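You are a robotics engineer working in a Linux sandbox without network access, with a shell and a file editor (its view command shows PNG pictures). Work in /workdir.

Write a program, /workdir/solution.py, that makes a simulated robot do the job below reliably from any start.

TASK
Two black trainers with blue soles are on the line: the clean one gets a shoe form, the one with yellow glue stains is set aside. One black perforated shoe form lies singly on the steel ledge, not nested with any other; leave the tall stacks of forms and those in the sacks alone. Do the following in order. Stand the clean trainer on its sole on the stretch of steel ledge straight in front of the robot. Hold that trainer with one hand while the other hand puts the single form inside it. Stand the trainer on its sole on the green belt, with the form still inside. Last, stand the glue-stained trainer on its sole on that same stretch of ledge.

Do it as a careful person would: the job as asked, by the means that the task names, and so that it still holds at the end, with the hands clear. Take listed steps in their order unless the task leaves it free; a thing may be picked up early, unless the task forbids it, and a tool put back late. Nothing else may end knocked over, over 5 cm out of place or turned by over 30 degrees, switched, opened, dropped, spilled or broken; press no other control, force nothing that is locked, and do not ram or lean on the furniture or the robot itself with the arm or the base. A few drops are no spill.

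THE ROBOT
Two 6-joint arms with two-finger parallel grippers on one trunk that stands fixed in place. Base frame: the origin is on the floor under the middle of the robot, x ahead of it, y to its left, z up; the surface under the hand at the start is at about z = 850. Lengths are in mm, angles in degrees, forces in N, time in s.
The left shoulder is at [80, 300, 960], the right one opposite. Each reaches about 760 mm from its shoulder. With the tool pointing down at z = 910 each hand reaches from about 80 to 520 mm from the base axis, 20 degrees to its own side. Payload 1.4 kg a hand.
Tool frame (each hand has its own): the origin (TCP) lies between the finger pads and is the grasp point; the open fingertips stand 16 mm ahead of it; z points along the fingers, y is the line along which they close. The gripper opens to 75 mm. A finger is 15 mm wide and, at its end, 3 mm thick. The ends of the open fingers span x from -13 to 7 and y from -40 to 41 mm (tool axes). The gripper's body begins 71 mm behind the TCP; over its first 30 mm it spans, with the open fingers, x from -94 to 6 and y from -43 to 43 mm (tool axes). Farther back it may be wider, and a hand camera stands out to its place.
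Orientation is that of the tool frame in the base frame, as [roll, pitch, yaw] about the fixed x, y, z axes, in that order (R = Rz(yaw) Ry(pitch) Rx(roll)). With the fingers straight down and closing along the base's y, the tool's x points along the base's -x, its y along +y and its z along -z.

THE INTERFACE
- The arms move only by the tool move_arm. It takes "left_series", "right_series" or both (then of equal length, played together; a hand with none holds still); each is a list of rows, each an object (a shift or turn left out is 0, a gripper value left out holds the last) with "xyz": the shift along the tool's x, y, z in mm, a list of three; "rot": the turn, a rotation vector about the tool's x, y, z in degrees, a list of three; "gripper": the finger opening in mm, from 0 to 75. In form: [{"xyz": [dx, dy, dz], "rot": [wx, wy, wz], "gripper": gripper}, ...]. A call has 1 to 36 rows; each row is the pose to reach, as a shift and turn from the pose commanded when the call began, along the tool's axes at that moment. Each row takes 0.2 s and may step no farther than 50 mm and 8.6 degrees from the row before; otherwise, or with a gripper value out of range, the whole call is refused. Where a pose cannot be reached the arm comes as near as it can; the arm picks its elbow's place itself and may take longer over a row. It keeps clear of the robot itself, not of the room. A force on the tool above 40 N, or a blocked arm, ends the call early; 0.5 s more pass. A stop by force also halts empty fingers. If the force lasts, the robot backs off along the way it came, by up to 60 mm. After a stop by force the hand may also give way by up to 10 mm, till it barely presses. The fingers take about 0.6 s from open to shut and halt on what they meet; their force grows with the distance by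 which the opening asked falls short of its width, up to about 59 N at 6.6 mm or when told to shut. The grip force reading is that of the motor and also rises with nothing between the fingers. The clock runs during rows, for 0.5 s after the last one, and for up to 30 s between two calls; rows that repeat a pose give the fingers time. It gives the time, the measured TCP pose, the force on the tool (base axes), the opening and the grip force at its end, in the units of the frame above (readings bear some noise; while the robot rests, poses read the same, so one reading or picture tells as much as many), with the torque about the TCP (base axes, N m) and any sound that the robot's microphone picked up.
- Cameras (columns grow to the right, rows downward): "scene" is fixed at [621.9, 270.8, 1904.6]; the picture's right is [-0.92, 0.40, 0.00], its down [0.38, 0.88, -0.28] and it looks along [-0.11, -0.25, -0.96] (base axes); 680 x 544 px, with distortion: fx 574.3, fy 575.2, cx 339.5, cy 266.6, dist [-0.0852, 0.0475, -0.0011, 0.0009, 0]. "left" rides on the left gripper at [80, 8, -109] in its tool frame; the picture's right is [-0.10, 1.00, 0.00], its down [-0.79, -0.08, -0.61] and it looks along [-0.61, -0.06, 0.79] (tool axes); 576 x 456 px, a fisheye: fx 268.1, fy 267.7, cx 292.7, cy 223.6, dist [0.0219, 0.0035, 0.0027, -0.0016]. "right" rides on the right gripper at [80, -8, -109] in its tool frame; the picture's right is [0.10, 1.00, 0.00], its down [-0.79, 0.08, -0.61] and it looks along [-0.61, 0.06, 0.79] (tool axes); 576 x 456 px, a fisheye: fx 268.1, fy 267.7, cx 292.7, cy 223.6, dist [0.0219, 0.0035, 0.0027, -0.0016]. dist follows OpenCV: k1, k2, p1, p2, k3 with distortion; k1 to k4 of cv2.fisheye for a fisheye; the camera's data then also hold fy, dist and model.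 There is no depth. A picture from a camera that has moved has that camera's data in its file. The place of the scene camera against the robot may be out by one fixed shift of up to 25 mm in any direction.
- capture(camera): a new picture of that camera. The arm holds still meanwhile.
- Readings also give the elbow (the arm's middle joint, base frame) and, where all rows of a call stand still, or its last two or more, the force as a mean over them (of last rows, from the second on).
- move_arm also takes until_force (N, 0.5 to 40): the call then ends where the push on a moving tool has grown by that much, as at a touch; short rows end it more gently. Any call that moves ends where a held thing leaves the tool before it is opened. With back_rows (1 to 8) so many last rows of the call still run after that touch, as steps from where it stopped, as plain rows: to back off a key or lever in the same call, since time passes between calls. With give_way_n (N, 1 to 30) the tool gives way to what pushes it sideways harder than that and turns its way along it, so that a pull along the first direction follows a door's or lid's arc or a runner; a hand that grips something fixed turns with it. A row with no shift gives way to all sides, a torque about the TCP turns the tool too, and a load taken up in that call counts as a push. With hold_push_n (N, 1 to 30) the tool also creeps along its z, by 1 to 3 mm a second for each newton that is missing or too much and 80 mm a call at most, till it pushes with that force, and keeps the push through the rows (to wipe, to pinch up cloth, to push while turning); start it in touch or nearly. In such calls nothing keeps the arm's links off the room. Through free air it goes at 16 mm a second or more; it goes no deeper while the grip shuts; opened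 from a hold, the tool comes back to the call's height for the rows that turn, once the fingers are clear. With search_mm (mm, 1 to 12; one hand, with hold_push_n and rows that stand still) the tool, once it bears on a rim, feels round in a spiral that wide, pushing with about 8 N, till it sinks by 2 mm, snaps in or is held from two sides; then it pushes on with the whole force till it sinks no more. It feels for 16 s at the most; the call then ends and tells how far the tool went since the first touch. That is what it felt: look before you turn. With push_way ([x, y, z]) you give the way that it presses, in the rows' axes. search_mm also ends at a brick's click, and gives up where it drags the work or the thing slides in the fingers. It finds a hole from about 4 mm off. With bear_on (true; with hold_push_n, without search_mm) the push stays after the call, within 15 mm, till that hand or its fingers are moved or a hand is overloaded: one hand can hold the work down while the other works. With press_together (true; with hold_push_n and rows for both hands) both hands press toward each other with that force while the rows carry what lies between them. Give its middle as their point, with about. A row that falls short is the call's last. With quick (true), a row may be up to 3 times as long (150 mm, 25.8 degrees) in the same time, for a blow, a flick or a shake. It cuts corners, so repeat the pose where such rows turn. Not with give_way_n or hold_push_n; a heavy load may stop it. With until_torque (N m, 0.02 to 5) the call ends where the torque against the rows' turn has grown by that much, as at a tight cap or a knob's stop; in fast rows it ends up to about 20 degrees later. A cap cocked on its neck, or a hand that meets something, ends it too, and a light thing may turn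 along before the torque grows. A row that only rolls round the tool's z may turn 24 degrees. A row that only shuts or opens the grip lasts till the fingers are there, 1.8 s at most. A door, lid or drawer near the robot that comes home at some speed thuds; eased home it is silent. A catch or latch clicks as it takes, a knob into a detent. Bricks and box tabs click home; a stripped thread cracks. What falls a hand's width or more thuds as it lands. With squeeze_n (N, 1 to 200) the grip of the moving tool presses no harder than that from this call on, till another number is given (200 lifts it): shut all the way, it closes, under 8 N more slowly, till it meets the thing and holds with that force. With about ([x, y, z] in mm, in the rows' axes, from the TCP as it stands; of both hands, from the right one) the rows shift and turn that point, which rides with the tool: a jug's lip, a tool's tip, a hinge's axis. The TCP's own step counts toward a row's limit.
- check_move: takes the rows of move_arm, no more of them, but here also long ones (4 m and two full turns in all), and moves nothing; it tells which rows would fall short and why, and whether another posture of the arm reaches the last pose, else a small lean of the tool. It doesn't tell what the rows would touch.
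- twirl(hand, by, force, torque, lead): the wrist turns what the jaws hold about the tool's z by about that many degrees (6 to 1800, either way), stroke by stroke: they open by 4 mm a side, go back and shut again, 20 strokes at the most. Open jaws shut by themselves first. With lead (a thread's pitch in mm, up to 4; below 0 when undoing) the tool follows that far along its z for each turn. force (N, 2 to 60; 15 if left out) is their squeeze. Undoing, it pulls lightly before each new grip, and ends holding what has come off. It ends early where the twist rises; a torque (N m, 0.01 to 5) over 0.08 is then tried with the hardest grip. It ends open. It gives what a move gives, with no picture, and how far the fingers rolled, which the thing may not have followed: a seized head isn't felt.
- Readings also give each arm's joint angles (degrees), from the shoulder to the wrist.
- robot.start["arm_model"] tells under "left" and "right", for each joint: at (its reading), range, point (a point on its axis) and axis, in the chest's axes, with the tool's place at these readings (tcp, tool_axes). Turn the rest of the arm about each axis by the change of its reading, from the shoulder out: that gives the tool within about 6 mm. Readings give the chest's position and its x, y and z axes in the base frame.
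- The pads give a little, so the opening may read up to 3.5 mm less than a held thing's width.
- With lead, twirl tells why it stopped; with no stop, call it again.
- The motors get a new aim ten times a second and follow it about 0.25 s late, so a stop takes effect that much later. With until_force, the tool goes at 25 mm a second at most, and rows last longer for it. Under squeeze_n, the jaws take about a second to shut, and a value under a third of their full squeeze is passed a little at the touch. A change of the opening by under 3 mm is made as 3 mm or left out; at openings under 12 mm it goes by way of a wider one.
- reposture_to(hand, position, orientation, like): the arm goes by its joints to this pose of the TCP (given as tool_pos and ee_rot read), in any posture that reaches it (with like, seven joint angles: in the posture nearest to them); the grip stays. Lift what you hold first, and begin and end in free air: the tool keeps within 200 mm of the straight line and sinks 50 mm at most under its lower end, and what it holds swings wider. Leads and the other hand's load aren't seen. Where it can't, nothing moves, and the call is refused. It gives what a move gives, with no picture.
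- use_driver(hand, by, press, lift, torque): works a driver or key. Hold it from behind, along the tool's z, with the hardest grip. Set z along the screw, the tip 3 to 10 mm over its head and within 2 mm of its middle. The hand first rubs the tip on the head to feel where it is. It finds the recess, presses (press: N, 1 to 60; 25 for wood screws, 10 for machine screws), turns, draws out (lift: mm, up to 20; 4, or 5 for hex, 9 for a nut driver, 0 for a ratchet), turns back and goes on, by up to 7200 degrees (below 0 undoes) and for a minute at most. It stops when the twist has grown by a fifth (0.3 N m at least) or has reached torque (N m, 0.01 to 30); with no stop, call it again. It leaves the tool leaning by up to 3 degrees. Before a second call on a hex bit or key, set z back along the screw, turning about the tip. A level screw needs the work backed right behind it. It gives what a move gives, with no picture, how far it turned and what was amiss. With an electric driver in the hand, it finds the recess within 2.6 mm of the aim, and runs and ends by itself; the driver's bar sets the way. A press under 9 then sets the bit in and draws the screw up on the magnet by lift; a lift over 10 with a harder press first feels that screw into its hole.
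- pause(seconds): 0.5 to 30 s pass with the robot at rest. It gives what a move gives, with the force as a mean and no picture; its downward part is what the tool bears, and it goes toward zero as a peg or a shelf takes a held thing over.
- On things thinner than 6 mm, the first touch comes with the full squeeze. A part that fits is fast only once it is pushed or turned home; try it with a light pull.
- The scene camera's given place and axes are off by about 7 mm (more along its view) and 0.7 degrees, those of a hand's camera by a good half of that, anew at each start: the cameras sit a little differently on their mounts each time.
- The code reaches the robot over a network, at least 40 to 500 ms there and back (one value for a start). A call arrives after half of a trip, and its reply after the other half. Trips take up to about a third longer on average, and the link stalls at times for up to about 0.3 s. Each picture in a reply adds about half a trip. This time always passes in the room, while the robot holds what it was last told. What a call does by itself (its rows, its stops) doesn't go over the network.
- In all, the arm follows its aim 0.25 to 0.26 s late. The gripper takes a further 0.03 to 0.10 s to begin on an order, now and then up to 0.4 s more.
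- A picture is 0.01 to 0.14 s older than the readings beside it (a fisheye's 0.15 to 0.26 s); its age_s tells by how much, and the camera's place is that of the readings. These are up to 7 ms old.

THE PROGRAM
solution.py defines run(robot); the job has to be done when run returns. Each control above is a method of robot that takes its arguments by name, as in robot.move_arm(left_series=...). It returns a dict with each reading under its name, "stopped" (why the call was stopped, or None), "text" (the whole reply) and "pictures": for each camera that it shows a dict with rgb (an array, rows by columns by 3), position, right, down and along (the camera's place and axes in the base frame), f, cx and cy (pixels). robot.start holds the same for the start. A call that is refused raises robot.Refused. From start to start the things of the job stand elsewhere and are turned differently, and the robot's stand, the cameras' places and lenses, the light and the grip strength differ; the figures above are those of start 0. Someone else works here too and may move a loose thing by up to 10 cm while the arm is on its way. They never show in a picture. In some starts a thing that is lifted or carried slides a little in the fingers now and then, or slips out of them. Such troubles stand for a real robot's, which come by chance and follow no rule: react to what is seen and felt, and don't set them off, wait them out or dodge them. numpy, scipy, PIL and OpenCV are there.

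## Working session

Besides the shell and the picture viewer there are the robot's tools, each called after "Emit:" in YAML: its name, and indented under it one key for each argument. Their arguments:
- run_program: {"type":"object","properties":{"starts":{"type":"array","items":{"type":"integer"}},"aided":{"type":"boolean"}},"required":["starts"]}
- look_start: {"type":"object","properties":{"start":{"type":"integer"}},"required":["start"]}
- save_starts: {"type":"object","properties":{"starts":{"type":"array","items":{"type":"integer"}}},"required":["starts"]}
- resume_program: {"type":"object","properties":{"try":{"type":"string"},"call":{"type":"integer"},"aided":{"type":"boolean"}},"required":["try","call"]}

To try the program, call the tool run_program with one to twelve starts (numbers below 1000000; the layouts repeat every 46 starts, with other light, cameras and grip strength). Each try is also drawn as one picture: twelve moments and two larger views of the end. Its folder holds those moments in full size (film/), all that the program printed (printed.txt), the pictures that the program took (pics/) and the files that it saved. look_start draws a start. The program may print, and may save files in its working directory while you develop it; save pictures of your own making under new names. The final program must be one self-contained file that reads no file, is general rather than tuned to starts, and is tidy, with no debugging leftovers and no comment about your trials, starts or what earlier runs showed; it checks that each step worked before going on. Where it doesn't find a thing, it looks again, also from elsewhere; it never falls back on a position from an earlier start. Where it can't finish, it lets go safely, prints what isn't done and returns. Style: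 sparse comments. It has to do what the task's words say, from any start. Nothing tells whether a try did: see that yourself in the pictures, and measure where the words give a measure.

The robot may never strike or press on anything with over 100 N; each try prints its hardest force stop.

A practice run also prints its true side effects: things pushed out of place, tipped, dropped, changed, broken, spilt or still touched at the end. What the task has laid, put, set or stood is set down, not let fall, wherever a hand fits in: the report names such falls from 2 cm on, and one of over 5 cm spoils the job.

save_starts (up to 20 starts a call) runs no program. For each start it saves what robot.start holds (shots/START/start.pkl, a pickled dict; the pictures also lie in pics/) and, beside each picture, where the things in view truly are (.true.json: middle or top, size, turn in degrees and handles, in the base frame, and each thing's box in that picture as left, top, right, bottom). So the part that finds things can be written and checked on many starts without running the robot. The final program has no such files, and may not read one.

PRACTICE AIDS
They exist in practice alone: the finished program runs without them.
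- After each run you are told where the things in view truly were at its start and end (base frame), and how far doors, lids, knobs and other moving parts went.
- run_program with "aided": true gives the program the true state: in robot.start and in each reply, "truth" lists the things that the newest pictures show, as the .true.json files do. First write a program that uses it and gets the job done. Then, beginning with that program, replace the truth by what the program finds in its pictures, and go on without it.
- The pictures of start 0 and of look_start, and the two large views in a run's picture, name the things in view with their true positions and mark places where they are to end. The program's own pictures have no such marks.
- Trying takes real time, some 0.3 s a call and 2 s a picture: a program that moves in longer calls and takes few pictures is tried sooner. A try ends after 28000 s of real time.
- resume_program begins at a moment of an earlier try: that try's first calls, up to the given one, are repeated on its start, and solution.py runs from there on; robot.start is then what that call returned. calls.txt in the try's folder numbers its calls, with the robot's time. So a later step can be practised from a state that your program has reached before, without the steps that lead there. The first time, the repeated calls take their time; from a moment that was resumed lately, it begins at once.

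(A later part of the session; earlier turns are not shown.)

View /workdir/view/a.png

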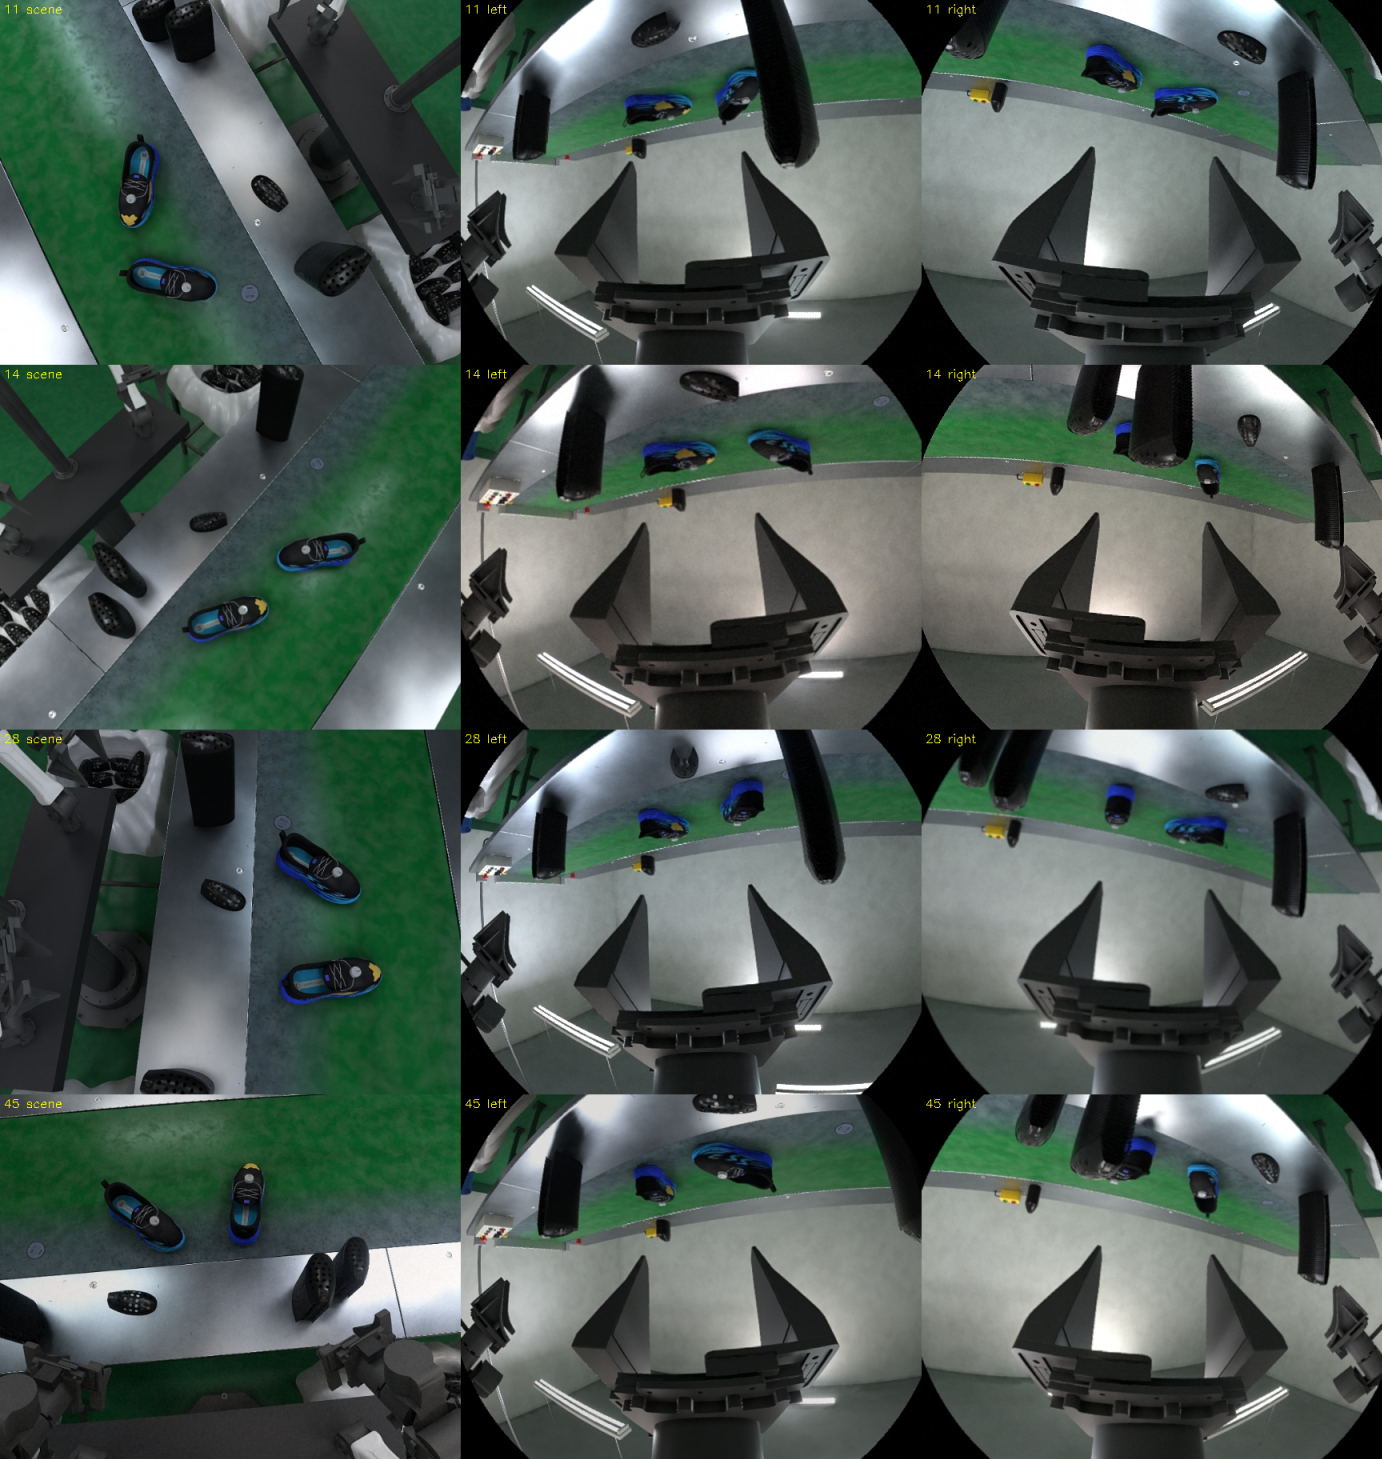

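```bash
cd /workdir; ls; ls dev src runs | head -100; wc -l src/*.py; cat src/a_kin.py
```

```text
dev
pics
runs
shots
solution.py
src
start0
view
dev:
cam.py
crops.py
env.py
fingfit.py
kin.py
mk.sh
mont.py
old
reach.py
rect.py
sfm.py
shape0.py
shape_F.npy
shape_T.npy
shapefit.py
shapes.py
showlog.py
summ.py
t_far.py
t_fit.py
t_kin.py
t_pick.py
t_st.py
vis.py
x1.py
x2.py
x3.py
x4.py
x5.py
x6.py
x7.py
x8.py
x9.py
xl.py
xlib.py
xvis.py

runs:
004_start38
005_start19
006_start19
007_start19
008_start19
009_start19
010_start19
011_start19
012_start19
013_start19
013_start9
014_start19
014_start9
015_start1
015_start23
016_start1
016_start15
016_start16
016_start2
016_start23
017_start11
017_start14
017_start25
017_start28
017_start37
017_start45
017_start53
017_start62

src:
a_kin.py
b_vis.py
c_arm.py
  226 src/a_kin.py
  274 src/b_vis.py
  139 src/c_arm.py
  639 total
"""Puts the single shoe form into the clean trainer and sets the glue-stained trainer aside.

Lengths are in mm, angles in degrees, poses are 4 x 4 matrices. A trainer's or form's own frame
lies in the middle of its underside, with x toward the toe.
"""
from itertools import product

import cv2
import numpy as np
from scipy.interpolate import CubicSpline
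from scipy.spatial.transform import Rotation as Rot

SIDE = {"left": 1, "right": -1}
TABLE = 850.0
X, Y, Z = range(3)


# ---------------------------------------------------------------- poses and kinematics

def shift(x=0.0, y=0.0, z=0.0):
    T = np.zeros(np.broadcast(x, y, z).shape + (4, 4)) + np.eye(4)
    T[..., 0, 3], T[..., 1, 3], T[..., 2, 3] = x, y, z
    return T


def spin(axis, angle):
    a, i, j = np.radians(angle), (axis + 1) % 3, (axis + 2) % 3
    T = np.zeros(np.shape(a) + (4, 4)) + np.eye(4)
    T[..., i, i] = T[..., j, j] = np.cos(a)
    T[..., j, i], T[..., i, j] = np.sin(a), -np.sin(a)
    return T


def pose(R, p):
    T = shift(*p)
    T[:3, :3] = R
    return T


def inv(T):
    return np.linalg.inv(T)


def place(T, points):
    return np.asarray(points) @ np.swapaxes(T[..., :3, :3], -1, -2) + T[..., None, :3, 3]


def stand(x, y, heading, z=TABLE):
    return shift(x, y, z) @ spin(Z, heading)


def tool(x, y, z, azimuth, pitch, roll=0.0):
    """Fingers toward the azimuth, pitched below level; at roll 0 they close level, camera below."""
    return shift(x, y, z) @ spin(Z, azimuth) @ spin(Y, 90 + pitch) @ spin(Z, roll)


def heading(T):
    return np.degrees(np.arctan2(T[..., 1, 0], T[..., 0, 0]))


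def tilt(T):
    return np.degrees(np.arccos(np.clip(T[..., 2, 2], -1, 1)))


def wrap(angle):
    return (angle + 180) % 360 - 180


def turned(A, B):
    return np.degrees(Rot.from_matrix(B[..., :3, :3] @ np.swapaxes(A[..., :3, :3], -1, -2)).as_rotvec())


def apart(A, B):
    return np.linalg.norm(A[..., :3, 3] - B[..., :3, 3], axis=-1), np.linalg.norm(turned(A, B), axis=-1)


def blend(A, B, shares):
    v = np.radians(turned(A, B))
    return np.array([pose(Rot.from_rotvec(v * s).as_matrix() @ A[:3, :3], (1 - s) * A[:3, 3] + s * B[:3, 3])
                     for s in shares])


def straight(A, B, step=25.0):
    distance, angle = apart(A, B)
    n = int(max(distance / step, angle / min(6, step / 3))) + 1
    return blend(A, B, np.arange(1, n + 1) / n)


UPPER_ARM, FOREARM, ELBOW_BEND, WRIST = 264.0, 252.2, 13.76, 73.8
FLANGE = shift(43.3, 0, 166.7)
LOW = np.array([-148.0, -88, 2, -88, -88, -118])
HIGH = np.array([173.0, 118, 175, 88, 88, 118])


def arm_base(hand):
    return np.array([60.0, 300 * SIDE[hand], 960])


def forward(hand, q):
    """The poses of the tool, the wrist, the forearm and the upper arm."""
    q = np.moveaxis(q, -1, 0)
    upper = shift(*arm_base(hand)) @ spin(Z, q[0]) @ shift(20) @ spin(Y, q[1])
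    fore = upper @ shift(z=UPPER_ARM) @ spin(Y, q[2])
    wrist = fore @ spin(Y, -ELBOW_BEND) @ shift(z=FOREARM) @ spin(Y, q[3] + ELBOW_BEND)
    return wrist @ shift(z=WRIST) @ spin(X, -q[4]) @ spin(Z, q[5]) @ FLANGE, wrist, fore, upper


def inverse(hand, T):
    """Joint angles, and how far (mm or degrees) they are from the arm's limits; negative beyond them."""
    palm = T @ inv(FLANGE)
    x, y, z = np.moveaxis(palm[..., :3, 3] - arm_base(hand), -1, 0)
    swing = np.degrees(np.arctan2(y, x))
    R = spin(Z, -swing) @ palm
    yaw = np.degrees(np.arcsin(np.clip(R[..., 1, 2], -1, 1)))
    pitch = np.arctan2(R[..., 0, 2], R[..., 2, 2]) % (2 * np.pi)
    roll = heading(spin(X, yaw) @ spin(Y, -np.degrees(pitch)) @ R)
    r, h = np.hypot(x, y) - 20 - WRIST * np.sin(pitch), z - WRIST * np.cos(pitch)
    bend = np.arccos(np.clip((r * r + h * h - UPPER_ARM**2 - FOREARM**2) / (2 * UPPER_ARM * FOREARM), -1, 1))
    lean = np.degrees(np.arctan2(r, h) - np.arctan2(FOREARM * np.sin(bend), UPPER_ARM + FOREARM * np.cos(bend)))
    elbow = np.degrees(bend) + ELBOW_BEND
    q = np.stack([swing, lean, elbow, np.degrees(pitch) - lean - elbow, yaw, roll], -1)
    return q, np.minimum(UPPER_ARM + FOREARM - np.hypot(r, h), np.minimum(q - LOW, HIGH - q).min(-1))


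# ---------------------------------------------------------------- collisions and routes

FINGER_BALLS = np.array([(-1, 2, 9, 8), (-7, 4, -12, 14), (-14, 8, -38, 20), (-44, 4, -58, 22)], float)
HAND_BALLS = np.array([(-18, 22, -88, 26), (-18, -22, -88, 26), (-68, 22, -88, 28), (-68, -22, -88, 28),
                       (-43, 0, -128, 34), (80, 0, -113, 22), (45, 0, -128, 16), (10, 0, -135, 16)], float)
LINK_BALLS = [np.array([(0, 0, 37, 38), (0, 0, 74, 37), (-45, 0, 74, 35)], float),
              np.array([(0, 0, 0, 47), (-50, 0, 35, 50), (-60, 0, 85, 37), (-60, 0, 125, 33), (-60, 0, 165, 33),
                        (-60, 0, 205, 36), (-60, 0, 245, 41)], float),
              np.array([(0, 0, 140, 32), (0, 0, 205, 38)], float)]
N_FINGER = 2 * len(FINGER_BALLS)


def balls(hand, q, gap):
    """Centres and radii of balls that cover the arm, those of the fingers first."""
    finger = FINGER_BALLS + [0, gap / 2, 0, 0]
    groups = [np.r_[finger, finger * [1, -1, 1, 1], HAND_BALLS], *LINK_BALLS]
    centres = [place(T, group[:, :3]) for T, group in zip(forward(hand, q), groups)]
    return np.concatenate(centres, -2), np.concatenate(groups)[:, 3]


def block(T, back, front, radius, top):
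    """An upright obstacle: all that is within the radius of a line along T's x, up to the top."""
    return np.r_[place(T, [(back, 0, 0), (front, 0, 0)])[:, :2].ravel(), radius, top]


def block_distance(points, blocks):
    if not len(blocks):
        return np.full(points.shape[:-1], 999.0)
    b = np.asarray(blocks)
    run, offset = b[:, 2:4] - b[:, :2], points[..., None, :2] - b[:, :2]
    share = np.clip((offset * run).sum(-1) / (run * run).sum(-1), 0, 1)
    side = np.linalg.norm(offset - share[..., None] * run, axis=-1) - b[:, 4]
    over = points[..., 2:] - b[:, 5]
    return (np.hypot(np.maximum(side, 0), np.maximum(over, 0)) + np.minimum(np.maximum(side, over), 0)).min(-1)


def route(start, goal, room, low, high, scale, margin):
    """Corners of a path from start to goal on which room(states) keeps the margin, or None."""
    ends = np.array([start, goal])
    at_ends = room(ends)

    def free(a, b):
        states = np.linspace(a, b, int(np.abs((b - a) * scale).max() / 14) + 2)
        away = np.linalg.norm((states[:, None] - ends) * scale, axis=-1)
        return (room(states) >= np.minimum(margin, (at_ends - 2 + 0.08 * away).min(1))).all()

    if free(start, goal):
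        return [start, goal]
    rng = np.random.default_rng(0)
    trees = [([start], [None]), ([goal], [None])]

    def grow(tree, target, longest):
        nodes, parents = tree
        distance = np.linalg.norm((np.array(nodes) - target) * scale, axis=1)
        k = int(np.argmin(distance))
        new = nodes[k] + (target - nodes[k]) * min(1, longest / max(distance[k], 1e-6))
        if not free(nodes[k], new):
            return False
        nodes.append(new)
        parents.append(k)
        return True

    def branch(tree):
        k, nodes = len(tree[0]) - 1, []
        while k is not None:
            nodes.append(tree[0][k])
            k = tree[1][k]
        return nodes

    for i in range(1500):
        near = start + (goal - start) * rng.random() + rng.normal(size=len(start)) * (40 + i / 3) / scale
        one, other = trees[i % 2], trees[1 - i % 2]
        if grow(one, np.clip(near, low, high), 90) and grow(other, one[0][-1], np.inf):
            path = branch(trees[0])[::-1] + branch(trees[1])[1:]
            break
    else:
        return None
    for _ in range(60):
        if len(path) > 2:
            i, j = np.sort(rng.choice(len(path) - 1, 2, replace=False))
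            a, b = (path[k] + (path[k + 1] - path[k]) * rng.random() for k in (i, j))
            if j > i + 1 and free(path[i], path[j + 1]):
                path[i + 1:j + 1] = []
            elif free(a, b):
                path[i + 1:j + 1] = [a, b]
    corners = [0]
    while corners[-1] < len(path) - 1:
        k = corners[-1]
        corners.append(next((j for j in range(len(path) - 1, k + 1, -1) if free(path[k], path[j])), k + 1))
    return [path[k] for k in corners]


def rows_along(corners, to_pose, step=30.0):
    """Tool poses along a path in short steps, slower at its corners."""
    path = []
    for a, b in zip(corners, corners[1:]):
        fine = to_pose(np.linspace(a, b, 21))
        distance, angle = apart(fine[:-1], fine[1:])
        n = int(20 * max(distance.max() / step, angle.max() / (step / 4.6))) + 1
        shares = np.r_[0.4, np.arange(n) + 1, n + 0.6, n + 1] / (n + 1)
        path += list(to_pose(a + np.outer(shares, b - a)))
    return path
```

```bash
cd /workdir; cat src/b_vis.py | cut -c1-220
```

```text
# ---------------------------------------------------------------- pictures and outlines

BLACK, BLUE, WHITE, MIXED, HIDDEN = 1, 2, 3, 4, 5


class Camera:
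    def __init__(self, pic):
        self.rgb = pic["rgb"]
        self.f = np.array([pic["f"], pic.get("fy", pic["f"])])
        self.c = np.array([pic["cx"], pic["cy"]])
        self.k = np.array(pic.get("dist", np.zeros(5)), float)
        self.fisheye = pic.get("model") == "fisheye"
        axes = np.array([pic["right"], pic["down"], pic["along"]], float).T
        self.T = pose(Rot.from_matrix(axes).as_matrix(), pic["position"])
        self.img = cv2.GaussianBlur(self.rgb.astype(np.float32), (0, 0), 0.7)
        self.cues = cues(self.img)
        self.blind = np.zeros(self.rgb.shape[:2], np.uint8)
        if self.fisheye:
            y, x = np.indices(self.blind.shape)
            self.blind[np.hypot(x - self.c[0], y - self.c[1]) > 1.12 * self.f[0]] = 1

    def pixels(self, P):
        k = self.k
        if self.fisheye:
            r = np.hypot(P[..., 0], P[..., 1]) + 1e-9
            a = np.minimum(np.arctan2(r, P[..., 2]), 1.7)
            s = a * a
            n = P[..., :2] * (a * (1 + s * (k[0] + s * (k[1] + s * (k[2] + s * k[3])))) / r)[..., None]
        else:
            x, y = P[..., 0] / P[..., 2], P[..., 1] / P[..., 2]
            s = x * x + y * y
            m = 1 + s * (k[0] + s * (k[1] + s * k[4]))
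            n = np.stack([x * m + 2 * k[2] * x * y + k[3] * (s + 2 * x * x),
                          y * m + k[2] * (s + 2 * y * y) + 2 * k[3] * x * y], -1)
        return n * self.f + self.c

    def project(self, P):
        return self.pixels(place(inv(self.T), P))

    def ray(self, uv):
        uv = np.asarray(uv, float).reshape(-1, 1, 2)
        K = np.array([[self.f[0], 0, self.c[0]], [0, self.f[1], self.c[1]], [0, 0, 1]])
        n = (cv2.fisheye.undistortPoints if self.fisheye else cv2.undistortPoints)(uv, K, self.k)[:, 0]
        return np.c_[n, np.ones(len(n))] @ self.T[:3, :3].T

    def on_plane(self, uv, z):
        d = self.ray(uv)
        return self.T[:3, 3] + d * ((z - self.T[2, 3]) / d[:, 2:])


def sample(img, uv):
    uv = uv.astype(np.float32)
    return cv2.remap(img, uv[..., 0], uv[..., 1], cv2.INTER_LINEAR, borderMode=cv2.BORDER_REPLICATE)


def cues(rgb):
    r, g, b = rgb[..., 0], rgb[..., 1], rgb[..., 2]
    return {BLACK: -np.log(np.maximum(np.maximum(r, g), b) + 12),
            BLUE: 2 * (b - 0.6 * r - 0.4 * g) / (b + 0.6 * r + 0.4 * g + 30),
            WHITE: np.log(np.minimum(np.minimum(r, g), b) + 12)}


class Mesh:
    """Quads between closed rings of points, each quad with a colour class."""

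    def __init__(self, parts):
        points, quads, labels, self.part = [], [], [], []
        for n, (rings, label) in enumerate(parts):
            rings = np.asarray(rings, float)
            i = np.arange(rings[..., 0].size).reshape(rings.shape[:2]) + sum(map(len, points))
            j = np.roll(i, -1, 1)
            quads.append(np.stack([i[:-1], i[1:], j[1:], j[:-1]], -1).reshape(-1, 4))
            labels.append(np.broadcast_to(label, i[:-1].shape).ravel())
            points.append(rings.reshape(-1, 3))
        self.points, self.quads, self.labels = map(np.concatenate, (points, quads, labels))
        sides = {}
        for f, quad in enumerate(self.quads):
            for a, b in zip(quad, np.roll(quad, -1)):
                sides.setdefault((min(a, b), max(a, b)), []).append(f)
        self.edges = np.array(list(sides))
        self.sides = np.array([(f[0], f[-1]) for f in sides.values()])

    def draw(self, cam, T):
        """Face numbers (from 1) as the camera sees the mesh at T, in the camera's frame."""
        P = place(T, self.points)
        uv, Q = cam.pixels(P), P[self.quads]
        mid = Q.mean(1)
        front = np.einsum("ij,ij->i", np.cross(Q[:, 2] - Q[:, 0], Q[:, 3] - Q[:, 1]), mid) < 0
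        depth = np.linalg.norm(mid, axis=1)
        faces = np.zeros(cam.rgb.shape[:2], np.uint16)
        corners = np.round(uv * 16).astype(np.int32)[self.quads]
        for f in np.argsort(-depth):
            if front[f] and mid[f, 2] > 0:
                cv2.fillConvexPoly(faces, corners[f], int(f) + 1, shift=4)
        return faces, uv, front, depth

    def outline(self, cam, T):
        """Visible edges between colour classes: edge, picture normal, cue, sign and length."""
        faces, uv, front, depth = self.draw(cam, T)
        a, b = self.sides.T
        e = np.flatnonzero((front[a] != front[b]) | (front[a] & ((a == b) | (self.labels[a] != self.labels[b]))))
        face = np.where(front[a[e]], a[e], b[e])
        p, q = uv[self.edges[e, 0]], uv[self.edges[e, 1]]
        mid, length = (p + q) / 2, np.linalg.norm(p - q, axis=1)
        normal = (p - q)[:, ::-1] * [1, -1] / (length[:, None] + 1e-9)
        normal *= np.sign(np.einsum("ij,ij->i", mid - uv[self.quads[face]].mean(1), normal))[:, None]
        label = np.r_[0, self.labels][faces]
        label[cam.blind > 0] = HIDDEN
        size = np.array(faces.shape[::-1])
        at = lambda img, s: img[tuple(np.clip(np.round(mid + s * normal), 0, size - 1).astype(int).T[::-1])]
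        inner, outer = self.labels[face], at(label, 2.2)
        seen = (np.abs(np.r_[0, depth][at(faces, -0.5)] - depth[face]) < 25) & (at(label, -1.5) == inner)
        seen &= (outer != inner) & (outer < MIXED) & (inner < MIXED) & (at(label, 4) != HIDDEN)
        seen &= (mid > 4).all(1) & (mid < size - 5).all(1) & (length > 0.3)
        cue = np.maximum(inner, outer)
        return e[seen], normal[seen], cue[seen], np.where(cue == inner, 1, -1)[seen], length[seen]


def find_edges(cam, mid, normal, cue, sign, reach):
    """Distance along each normal to the nearest strong edge of the right kind, and its strength."""
    s = np.arange(-reach - 2, reach + 2.1, 0.5)
    line = mid[:, None] + s[:, None] * normal[:, None]
    side = normal[:, None, ::-1] * [1, -1]
    rgb = sum(sample(cam.img, line + t * side) for t in (-1, 0, 1)) / 3
    c = cues(rgb)
    c = np.choose(cue[:, None] - 1, [c[BLACK], c[BLUE], c[WHITE]]) * sign[:, None]
    gate = np.clip((c[:, :-8] - c[:, 8:]) / 0.35, 0, 1)
    slope = np.linalg.norm(rgb[:, 2:-6] - rgb[:, 6:-2], axis=2)
    s = s[4:-4]
    peak = (slope >= np.roll(slope, 1, 1)) & (slope > np.roll(slope, -1, 1))
    peak[:, [0, -1]] = False
    strength = peak * gate * np.minimum(slope / 25, 1)
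    k = np.clip(np.argmax(strength * (1 + slope / 200) * np.exp(-(s / reach) ** 2), 1), 1, len(s) - 2)
    i = np.arange(len(k))
    a, b, c = slope[i, k - 1], slope[i, k], slope[i, k + 1]
    return s[k] + 0.25 * np.clip((c - a) / np.maximum(2 * b - a - c, 1e-6), -1, 1), strength[i, k]


def refine(cam, mesh, model, x, sigma, reaches=(8, 6, 4, 3, 2.5, 2.5), centre=None):
    """Fits x so that the mesh at model(x) lies on the picture's edges. Returns x and the share that fits."""
    x, sigma = np.array(x, float), np.asarray(sigma, float)
    centre = np.zeros_like(x) if centre is None else centre
    share = 0.0
    for reach in reaches:
        e, normal, cue, sign, length = mesh.outline(cam, model(x))
        if len(e) < 12:
            return x, 0.0
        P = mesh.points[mesh.edges[e]].mean(1)
        offset = lambda v: np.einsum("ij,ij->i", cam.pixels(place(model(v), P)), normal)
        found, strength = find_edges(cam, cam.pixels(place(model(x), P)), normal, cue, sign, reach)
        target = offset(x) + found
        weight = np.minimum(length, 12) / 12
        for _ in range(3):
            r = target - offset(x)
            J = np.stack([(offset(x + d) - target + r) / 0.05 for d in np.eye(len(x)) * 0.05], 1)
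            w = weight * strength / (1 + (r / (0.3 * reach)) ** 2) / (0.25 * reach)
            x += np.linalg.solve(J.T * w @ J + np.diag(sigma ** -2.0), J.T @ (w * r) - (x - centre) / sigma**2)
        share = np.average((np.abs(target - offset(x)) < 1.6) & (strength > 0.25), weights=length)
    return x, share


def slide(cam, mesh, model, x, sigma, radius, step=2):
    """Slides the mesh's outline over the picture to where it fits best. Returns x and the score there."""
    e, normal, cue, sign, length = mesh.outline(cam, model(x))
    if len(e) < 12:
        return x, 0.0
    P = mesh.points[mesh.edges[e]].mean(1)
    at = lambda v: cam.pixels(place(model(v), P))
    g = np.arange(-(radius // step), radius // step + 1) * step
    shifts = np.stack(np.meshgrid(g, g), -1).reshape(-1, 2)
    score = np.zeros(len(shifts))
    mid = at(x)
    for kind in np.unique(cue):
        m = cue == kind
        spot, out = mid[m] + shifts[:, None], normal[m] * sign[m, None] * (1 + step)
        drop = sample(cam.cues[kind], spot - out) - sample(cam.cues[kind], spot + out)
        score += np.clip(drop / 0.5, -0.5, 1) @ length[m] / length.sum()
    k = np.argmax(score * (1 - 0.1 * (shifts**2).sum(1) / radius**2))
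    target, start = (mid + shifts[k]).ravel(), x
    for _ in range(3):
        now = at(x).ravel()
        J = np.stack([(at(x + d).ravel() - now) / 0.05 for d in np.eye(len(x)) * 0.05], 1)
        w = 2 / len(P)
        x = x + np.linalg.solve(w * J.T @ J + np.diag(sigma ** -2.0), w * J.T @ (target - now) - (x - start) / sigma**2)
    return x, score[k]


def ring(half, n=3):
    """A smooth closed ring from its left half, given from the heel to the toe."""
    half = np.asarray(half, float)
    loop = np.r_[half, half[-2:0:-1] * [1, -1, 1], half[:1]]
    return CubicSpline(np.arange(len(loop)), loop, bc_type="periodic")(np.arange(0, len(loop) - 1 - 1e-6, 1 / n))


def circle(r, z, n=12):
    a = np.arange(n) * -2 * np.pi / n
    return np.c_[r * np.cos(a), r * np.sin(a), np.full(n, z)]


def trainer_mesh(table):
    rings = np.array([ring(np.transpose(r)) for r in table])
    floor = lambda r: r * [1, 0, 1]
    x = (rings[2, :, 0] + np.roll(rings[2, :, 0], -1)) / 2
    label = np.full((len(rings) + 1, len(x)), BLACK)
    label[:3] = label[-1] = BLUE
    label[3, (x > -103) & (x < 112)] = MIXED
    dial = np.array([circle(r, z) for r, z in ((12.5, -5), (12.5, 5), (0, 5))]) @ spin(Y, 8)[:3, :3].T + [48.8, 0, 81]
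    tongue = ring([(-24, 0, 56), (-20, 16, 55), (-8, 28, 56), (10, 29, 63), (27, 19, 70), (32, 0, 74)], 2)
    tab = [[(x - 2, y, z), (x + 2, y, z + 1), (x + 2, -y, z + 1), (x - 2, -y, z)]
           for x, y, z in ((-118, 6, 84), (-127, 6, 106), (-127, 0, 107))]
    return Mesh([([floor(rings[0]), *rings, floor(rings[-1])], label), (dial, WHITE), ([tongue, floor(tongue)], BLACK), (tab, BLACK)])


def form_mesh(table, bulge=(0.8, 0.9)):
    x, w, h = CubicSpline(np.arange(table.shape[1]), table, axis=1)(np.arange(0, table.shape[1] - 0.9, 0.5))[:, :, None]
    a = np.radians(np.linspace(0, 180, 13))
    y = np.sign(np.cos(a)) * np.abs(np.cos(a)) ** bulge[0]
    y, z = w * np.r_[1, y, -1], 4 + (h - 4) * np.r_[0, np.abs(np.sin(a)) ** bulge[1], 0]
    z[:, [0, -1]] = 0
    rings = np.stack(np.broadcast_arrays(x, y, z), -1)
    label = np.full((len(rings), rings.shape[1]), BLACK)
    label[0] = label[:, -1] = MIXED
    return Mesh([([rings[0] * [1, 0, 1], *rings][::-1], label[::-1])])


def finger_mesh():
    z = np.linspace(16, -50, 19)
    back, front, thick, inner = (np.interp(-z, [-16, -12, 5, 22, 40, 50], row) for row in (
        [-8, -11, -24, -37, -51, -59], [4.9, 7.6, 3.4, 7.3, 6.7, 7.1], [-0.7, 1.5, 7.4, 8.8, 16.8, 20.9],
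        [38.2, 37.8, 37.9, 38.4, 38.9, 38.4]))
    rings = np.stack([np.c_[front, inner, z], np.c_[front, inner + thick, z],
                      np.c_[back, inner + 0.6 * thick, z], np.c_[back, inner, z]], 1)
    rings = np.r_[[0 * rings[0] + rings[0].mean(0)], rings]
    label = np.full((19, 4), BLACK)
    label[-1] = MIXED
    return Mesh([(rings, label), (rings[:, ::-1] * [1, -1, 1], label)])


def nudge(v):
    return pose(Rot.from_rotvec(np.radians(v[:3])).as_matrix(), v[3:])


def finger_points(gap):
    one = np.array([(5, 0, 17), (-8, 0, 17), (5, 3, 17), (6, 9, -5), (-24, 0, -5), (7, 23, -40), (8, 26, -62), (8, 0, -62), (-70, 0, -62)])
    return [(one + [0, gap / 2, 0]) * [1, s, 1] for s in (1, -1)]


def hide(cam, points, margin=3):
    """Marks what lies behind the hull of these points (camera frame) as not to be looked at."""
    mask = np.zeros_like(cam.blind)
    dense = (points[:, None] + points[None]).reshape(-1, 3) / 2
    dense = dense[dense[:, 2] > 5]
    if len(dense):
        cv2.fillConvexPoly(mask, cv2.convexHull(np.round(cam.pixels(dense)).astype(np.int32)), 1)
        cam.blind |= cv2.dilate(mask, np.ones((2 * margin + 1,) * 2, np.uint8))


# Trainer: x, y, z of nine half rings from the sole up, over the collar and down to the insole.
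TRAINER = trainer_mesh([
    [[-124, -118, -103, -84, -55, -20, 15, 50, 86, 110, 123, 128], [0, 19, 31, 37, 36, 33, 38, 42, 39, 29, 15, 0], [12, 7, 1, 0, 0, 0, 0, 0, 5, 9, 13, 14]],
    [[-126, -121, -108, -84, -55, -20, 15, 50, 86, 113, 126, 131], [0, 20, 35, 43, 43, 38, 44, 48, 45, 35, 19, 0], [18, 13, 8, 6, 5, 6, 5, 6, 10, 17, 21, 22]],
    [[-119, -115, -103, -84, -55, -20, 15, 50, 84, 108, 122, 127], [0, 18, 30, 37, 37, 35, 39, 43, 38, 27, 14, 0], [40, 40, 40, 38, 33, 29, 25, 23, 24, 29, 33, 36]],
    [[-119, -114, -102, -85, -55, -20, 15, 48, 79, 99, 111, 115], [0, 17, 30, 39, 41, 39, 40, 42, 37, 27, 14, 0], [60, 61, 60, 59, 60, 60, 60, 57, 53, 51, 51, 50]],
    [[-114, -110, -100, -84, -58, -28, 3, 32, 57, 70, 76, 78], [0, 16, 28, 35, 38, 39, 38, 35, 29, 21, 10, 0], [87, 85, 79, 72, 68, 69, 68, 66, 67, 67, 68, 67]],
    [[-115, -112, -101, -85, -60, -32, -5, 14, 26, 34, 38, 39], [0, 17, 30, 39, 41, 39, 38, 35, 27, 18, 10, 0], [93, 93, 87, 81, 75, 74, 74, 72, 74, 75, 77, 77]],
    [[-110, -108, -99, -84, -59, -32, -5, 11, 22, 28, 31, 32], [0, 16, 28, 35, 37, 38, 37, 31, 23, 16, 8, 0], [98, 98, 93, 87, 79, 80, 78, 72, 74, 75, 76, 76]],
    [[-103, -101, -94, -83, -60, -32, -5, 10, 20, 26, 29, 30], [0, 13, 21, 27, 32, 33, 34, 29, 21, 15, 7, 0], [93, 94, 89, 83, 77, 77, 75, 70, 70, 72, 73, 73]],
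    [[-112, -109, -99, -85, -60, -32, -5, 10, 20, 26, 29, 30], [0, 15, 27, 34, 37, 35, 35, 34, 28, 18, 9, 0], [33, 31, 27, 24, 22, 22, 22, 22, 22, 23, 22, 22]],
])
# Form: half width and height along its length.
FORM = form_mesh(np.array([[-62.3, -50.0, -32.0, -12.0, 10.0, 32.0, 48.0, 58.0, 62.5], [21.0, 25.5, 30.8, 33.7, 33.7, 30.5, 24.3, 15.4, 0.0], [37.5, 39.5, 38.3, 34.6, 28.3, 19.2, 9.8, 6.3, 3.3]]), (0.66, 2.1))
OPEN_FINGERS = finger_mesh()
```

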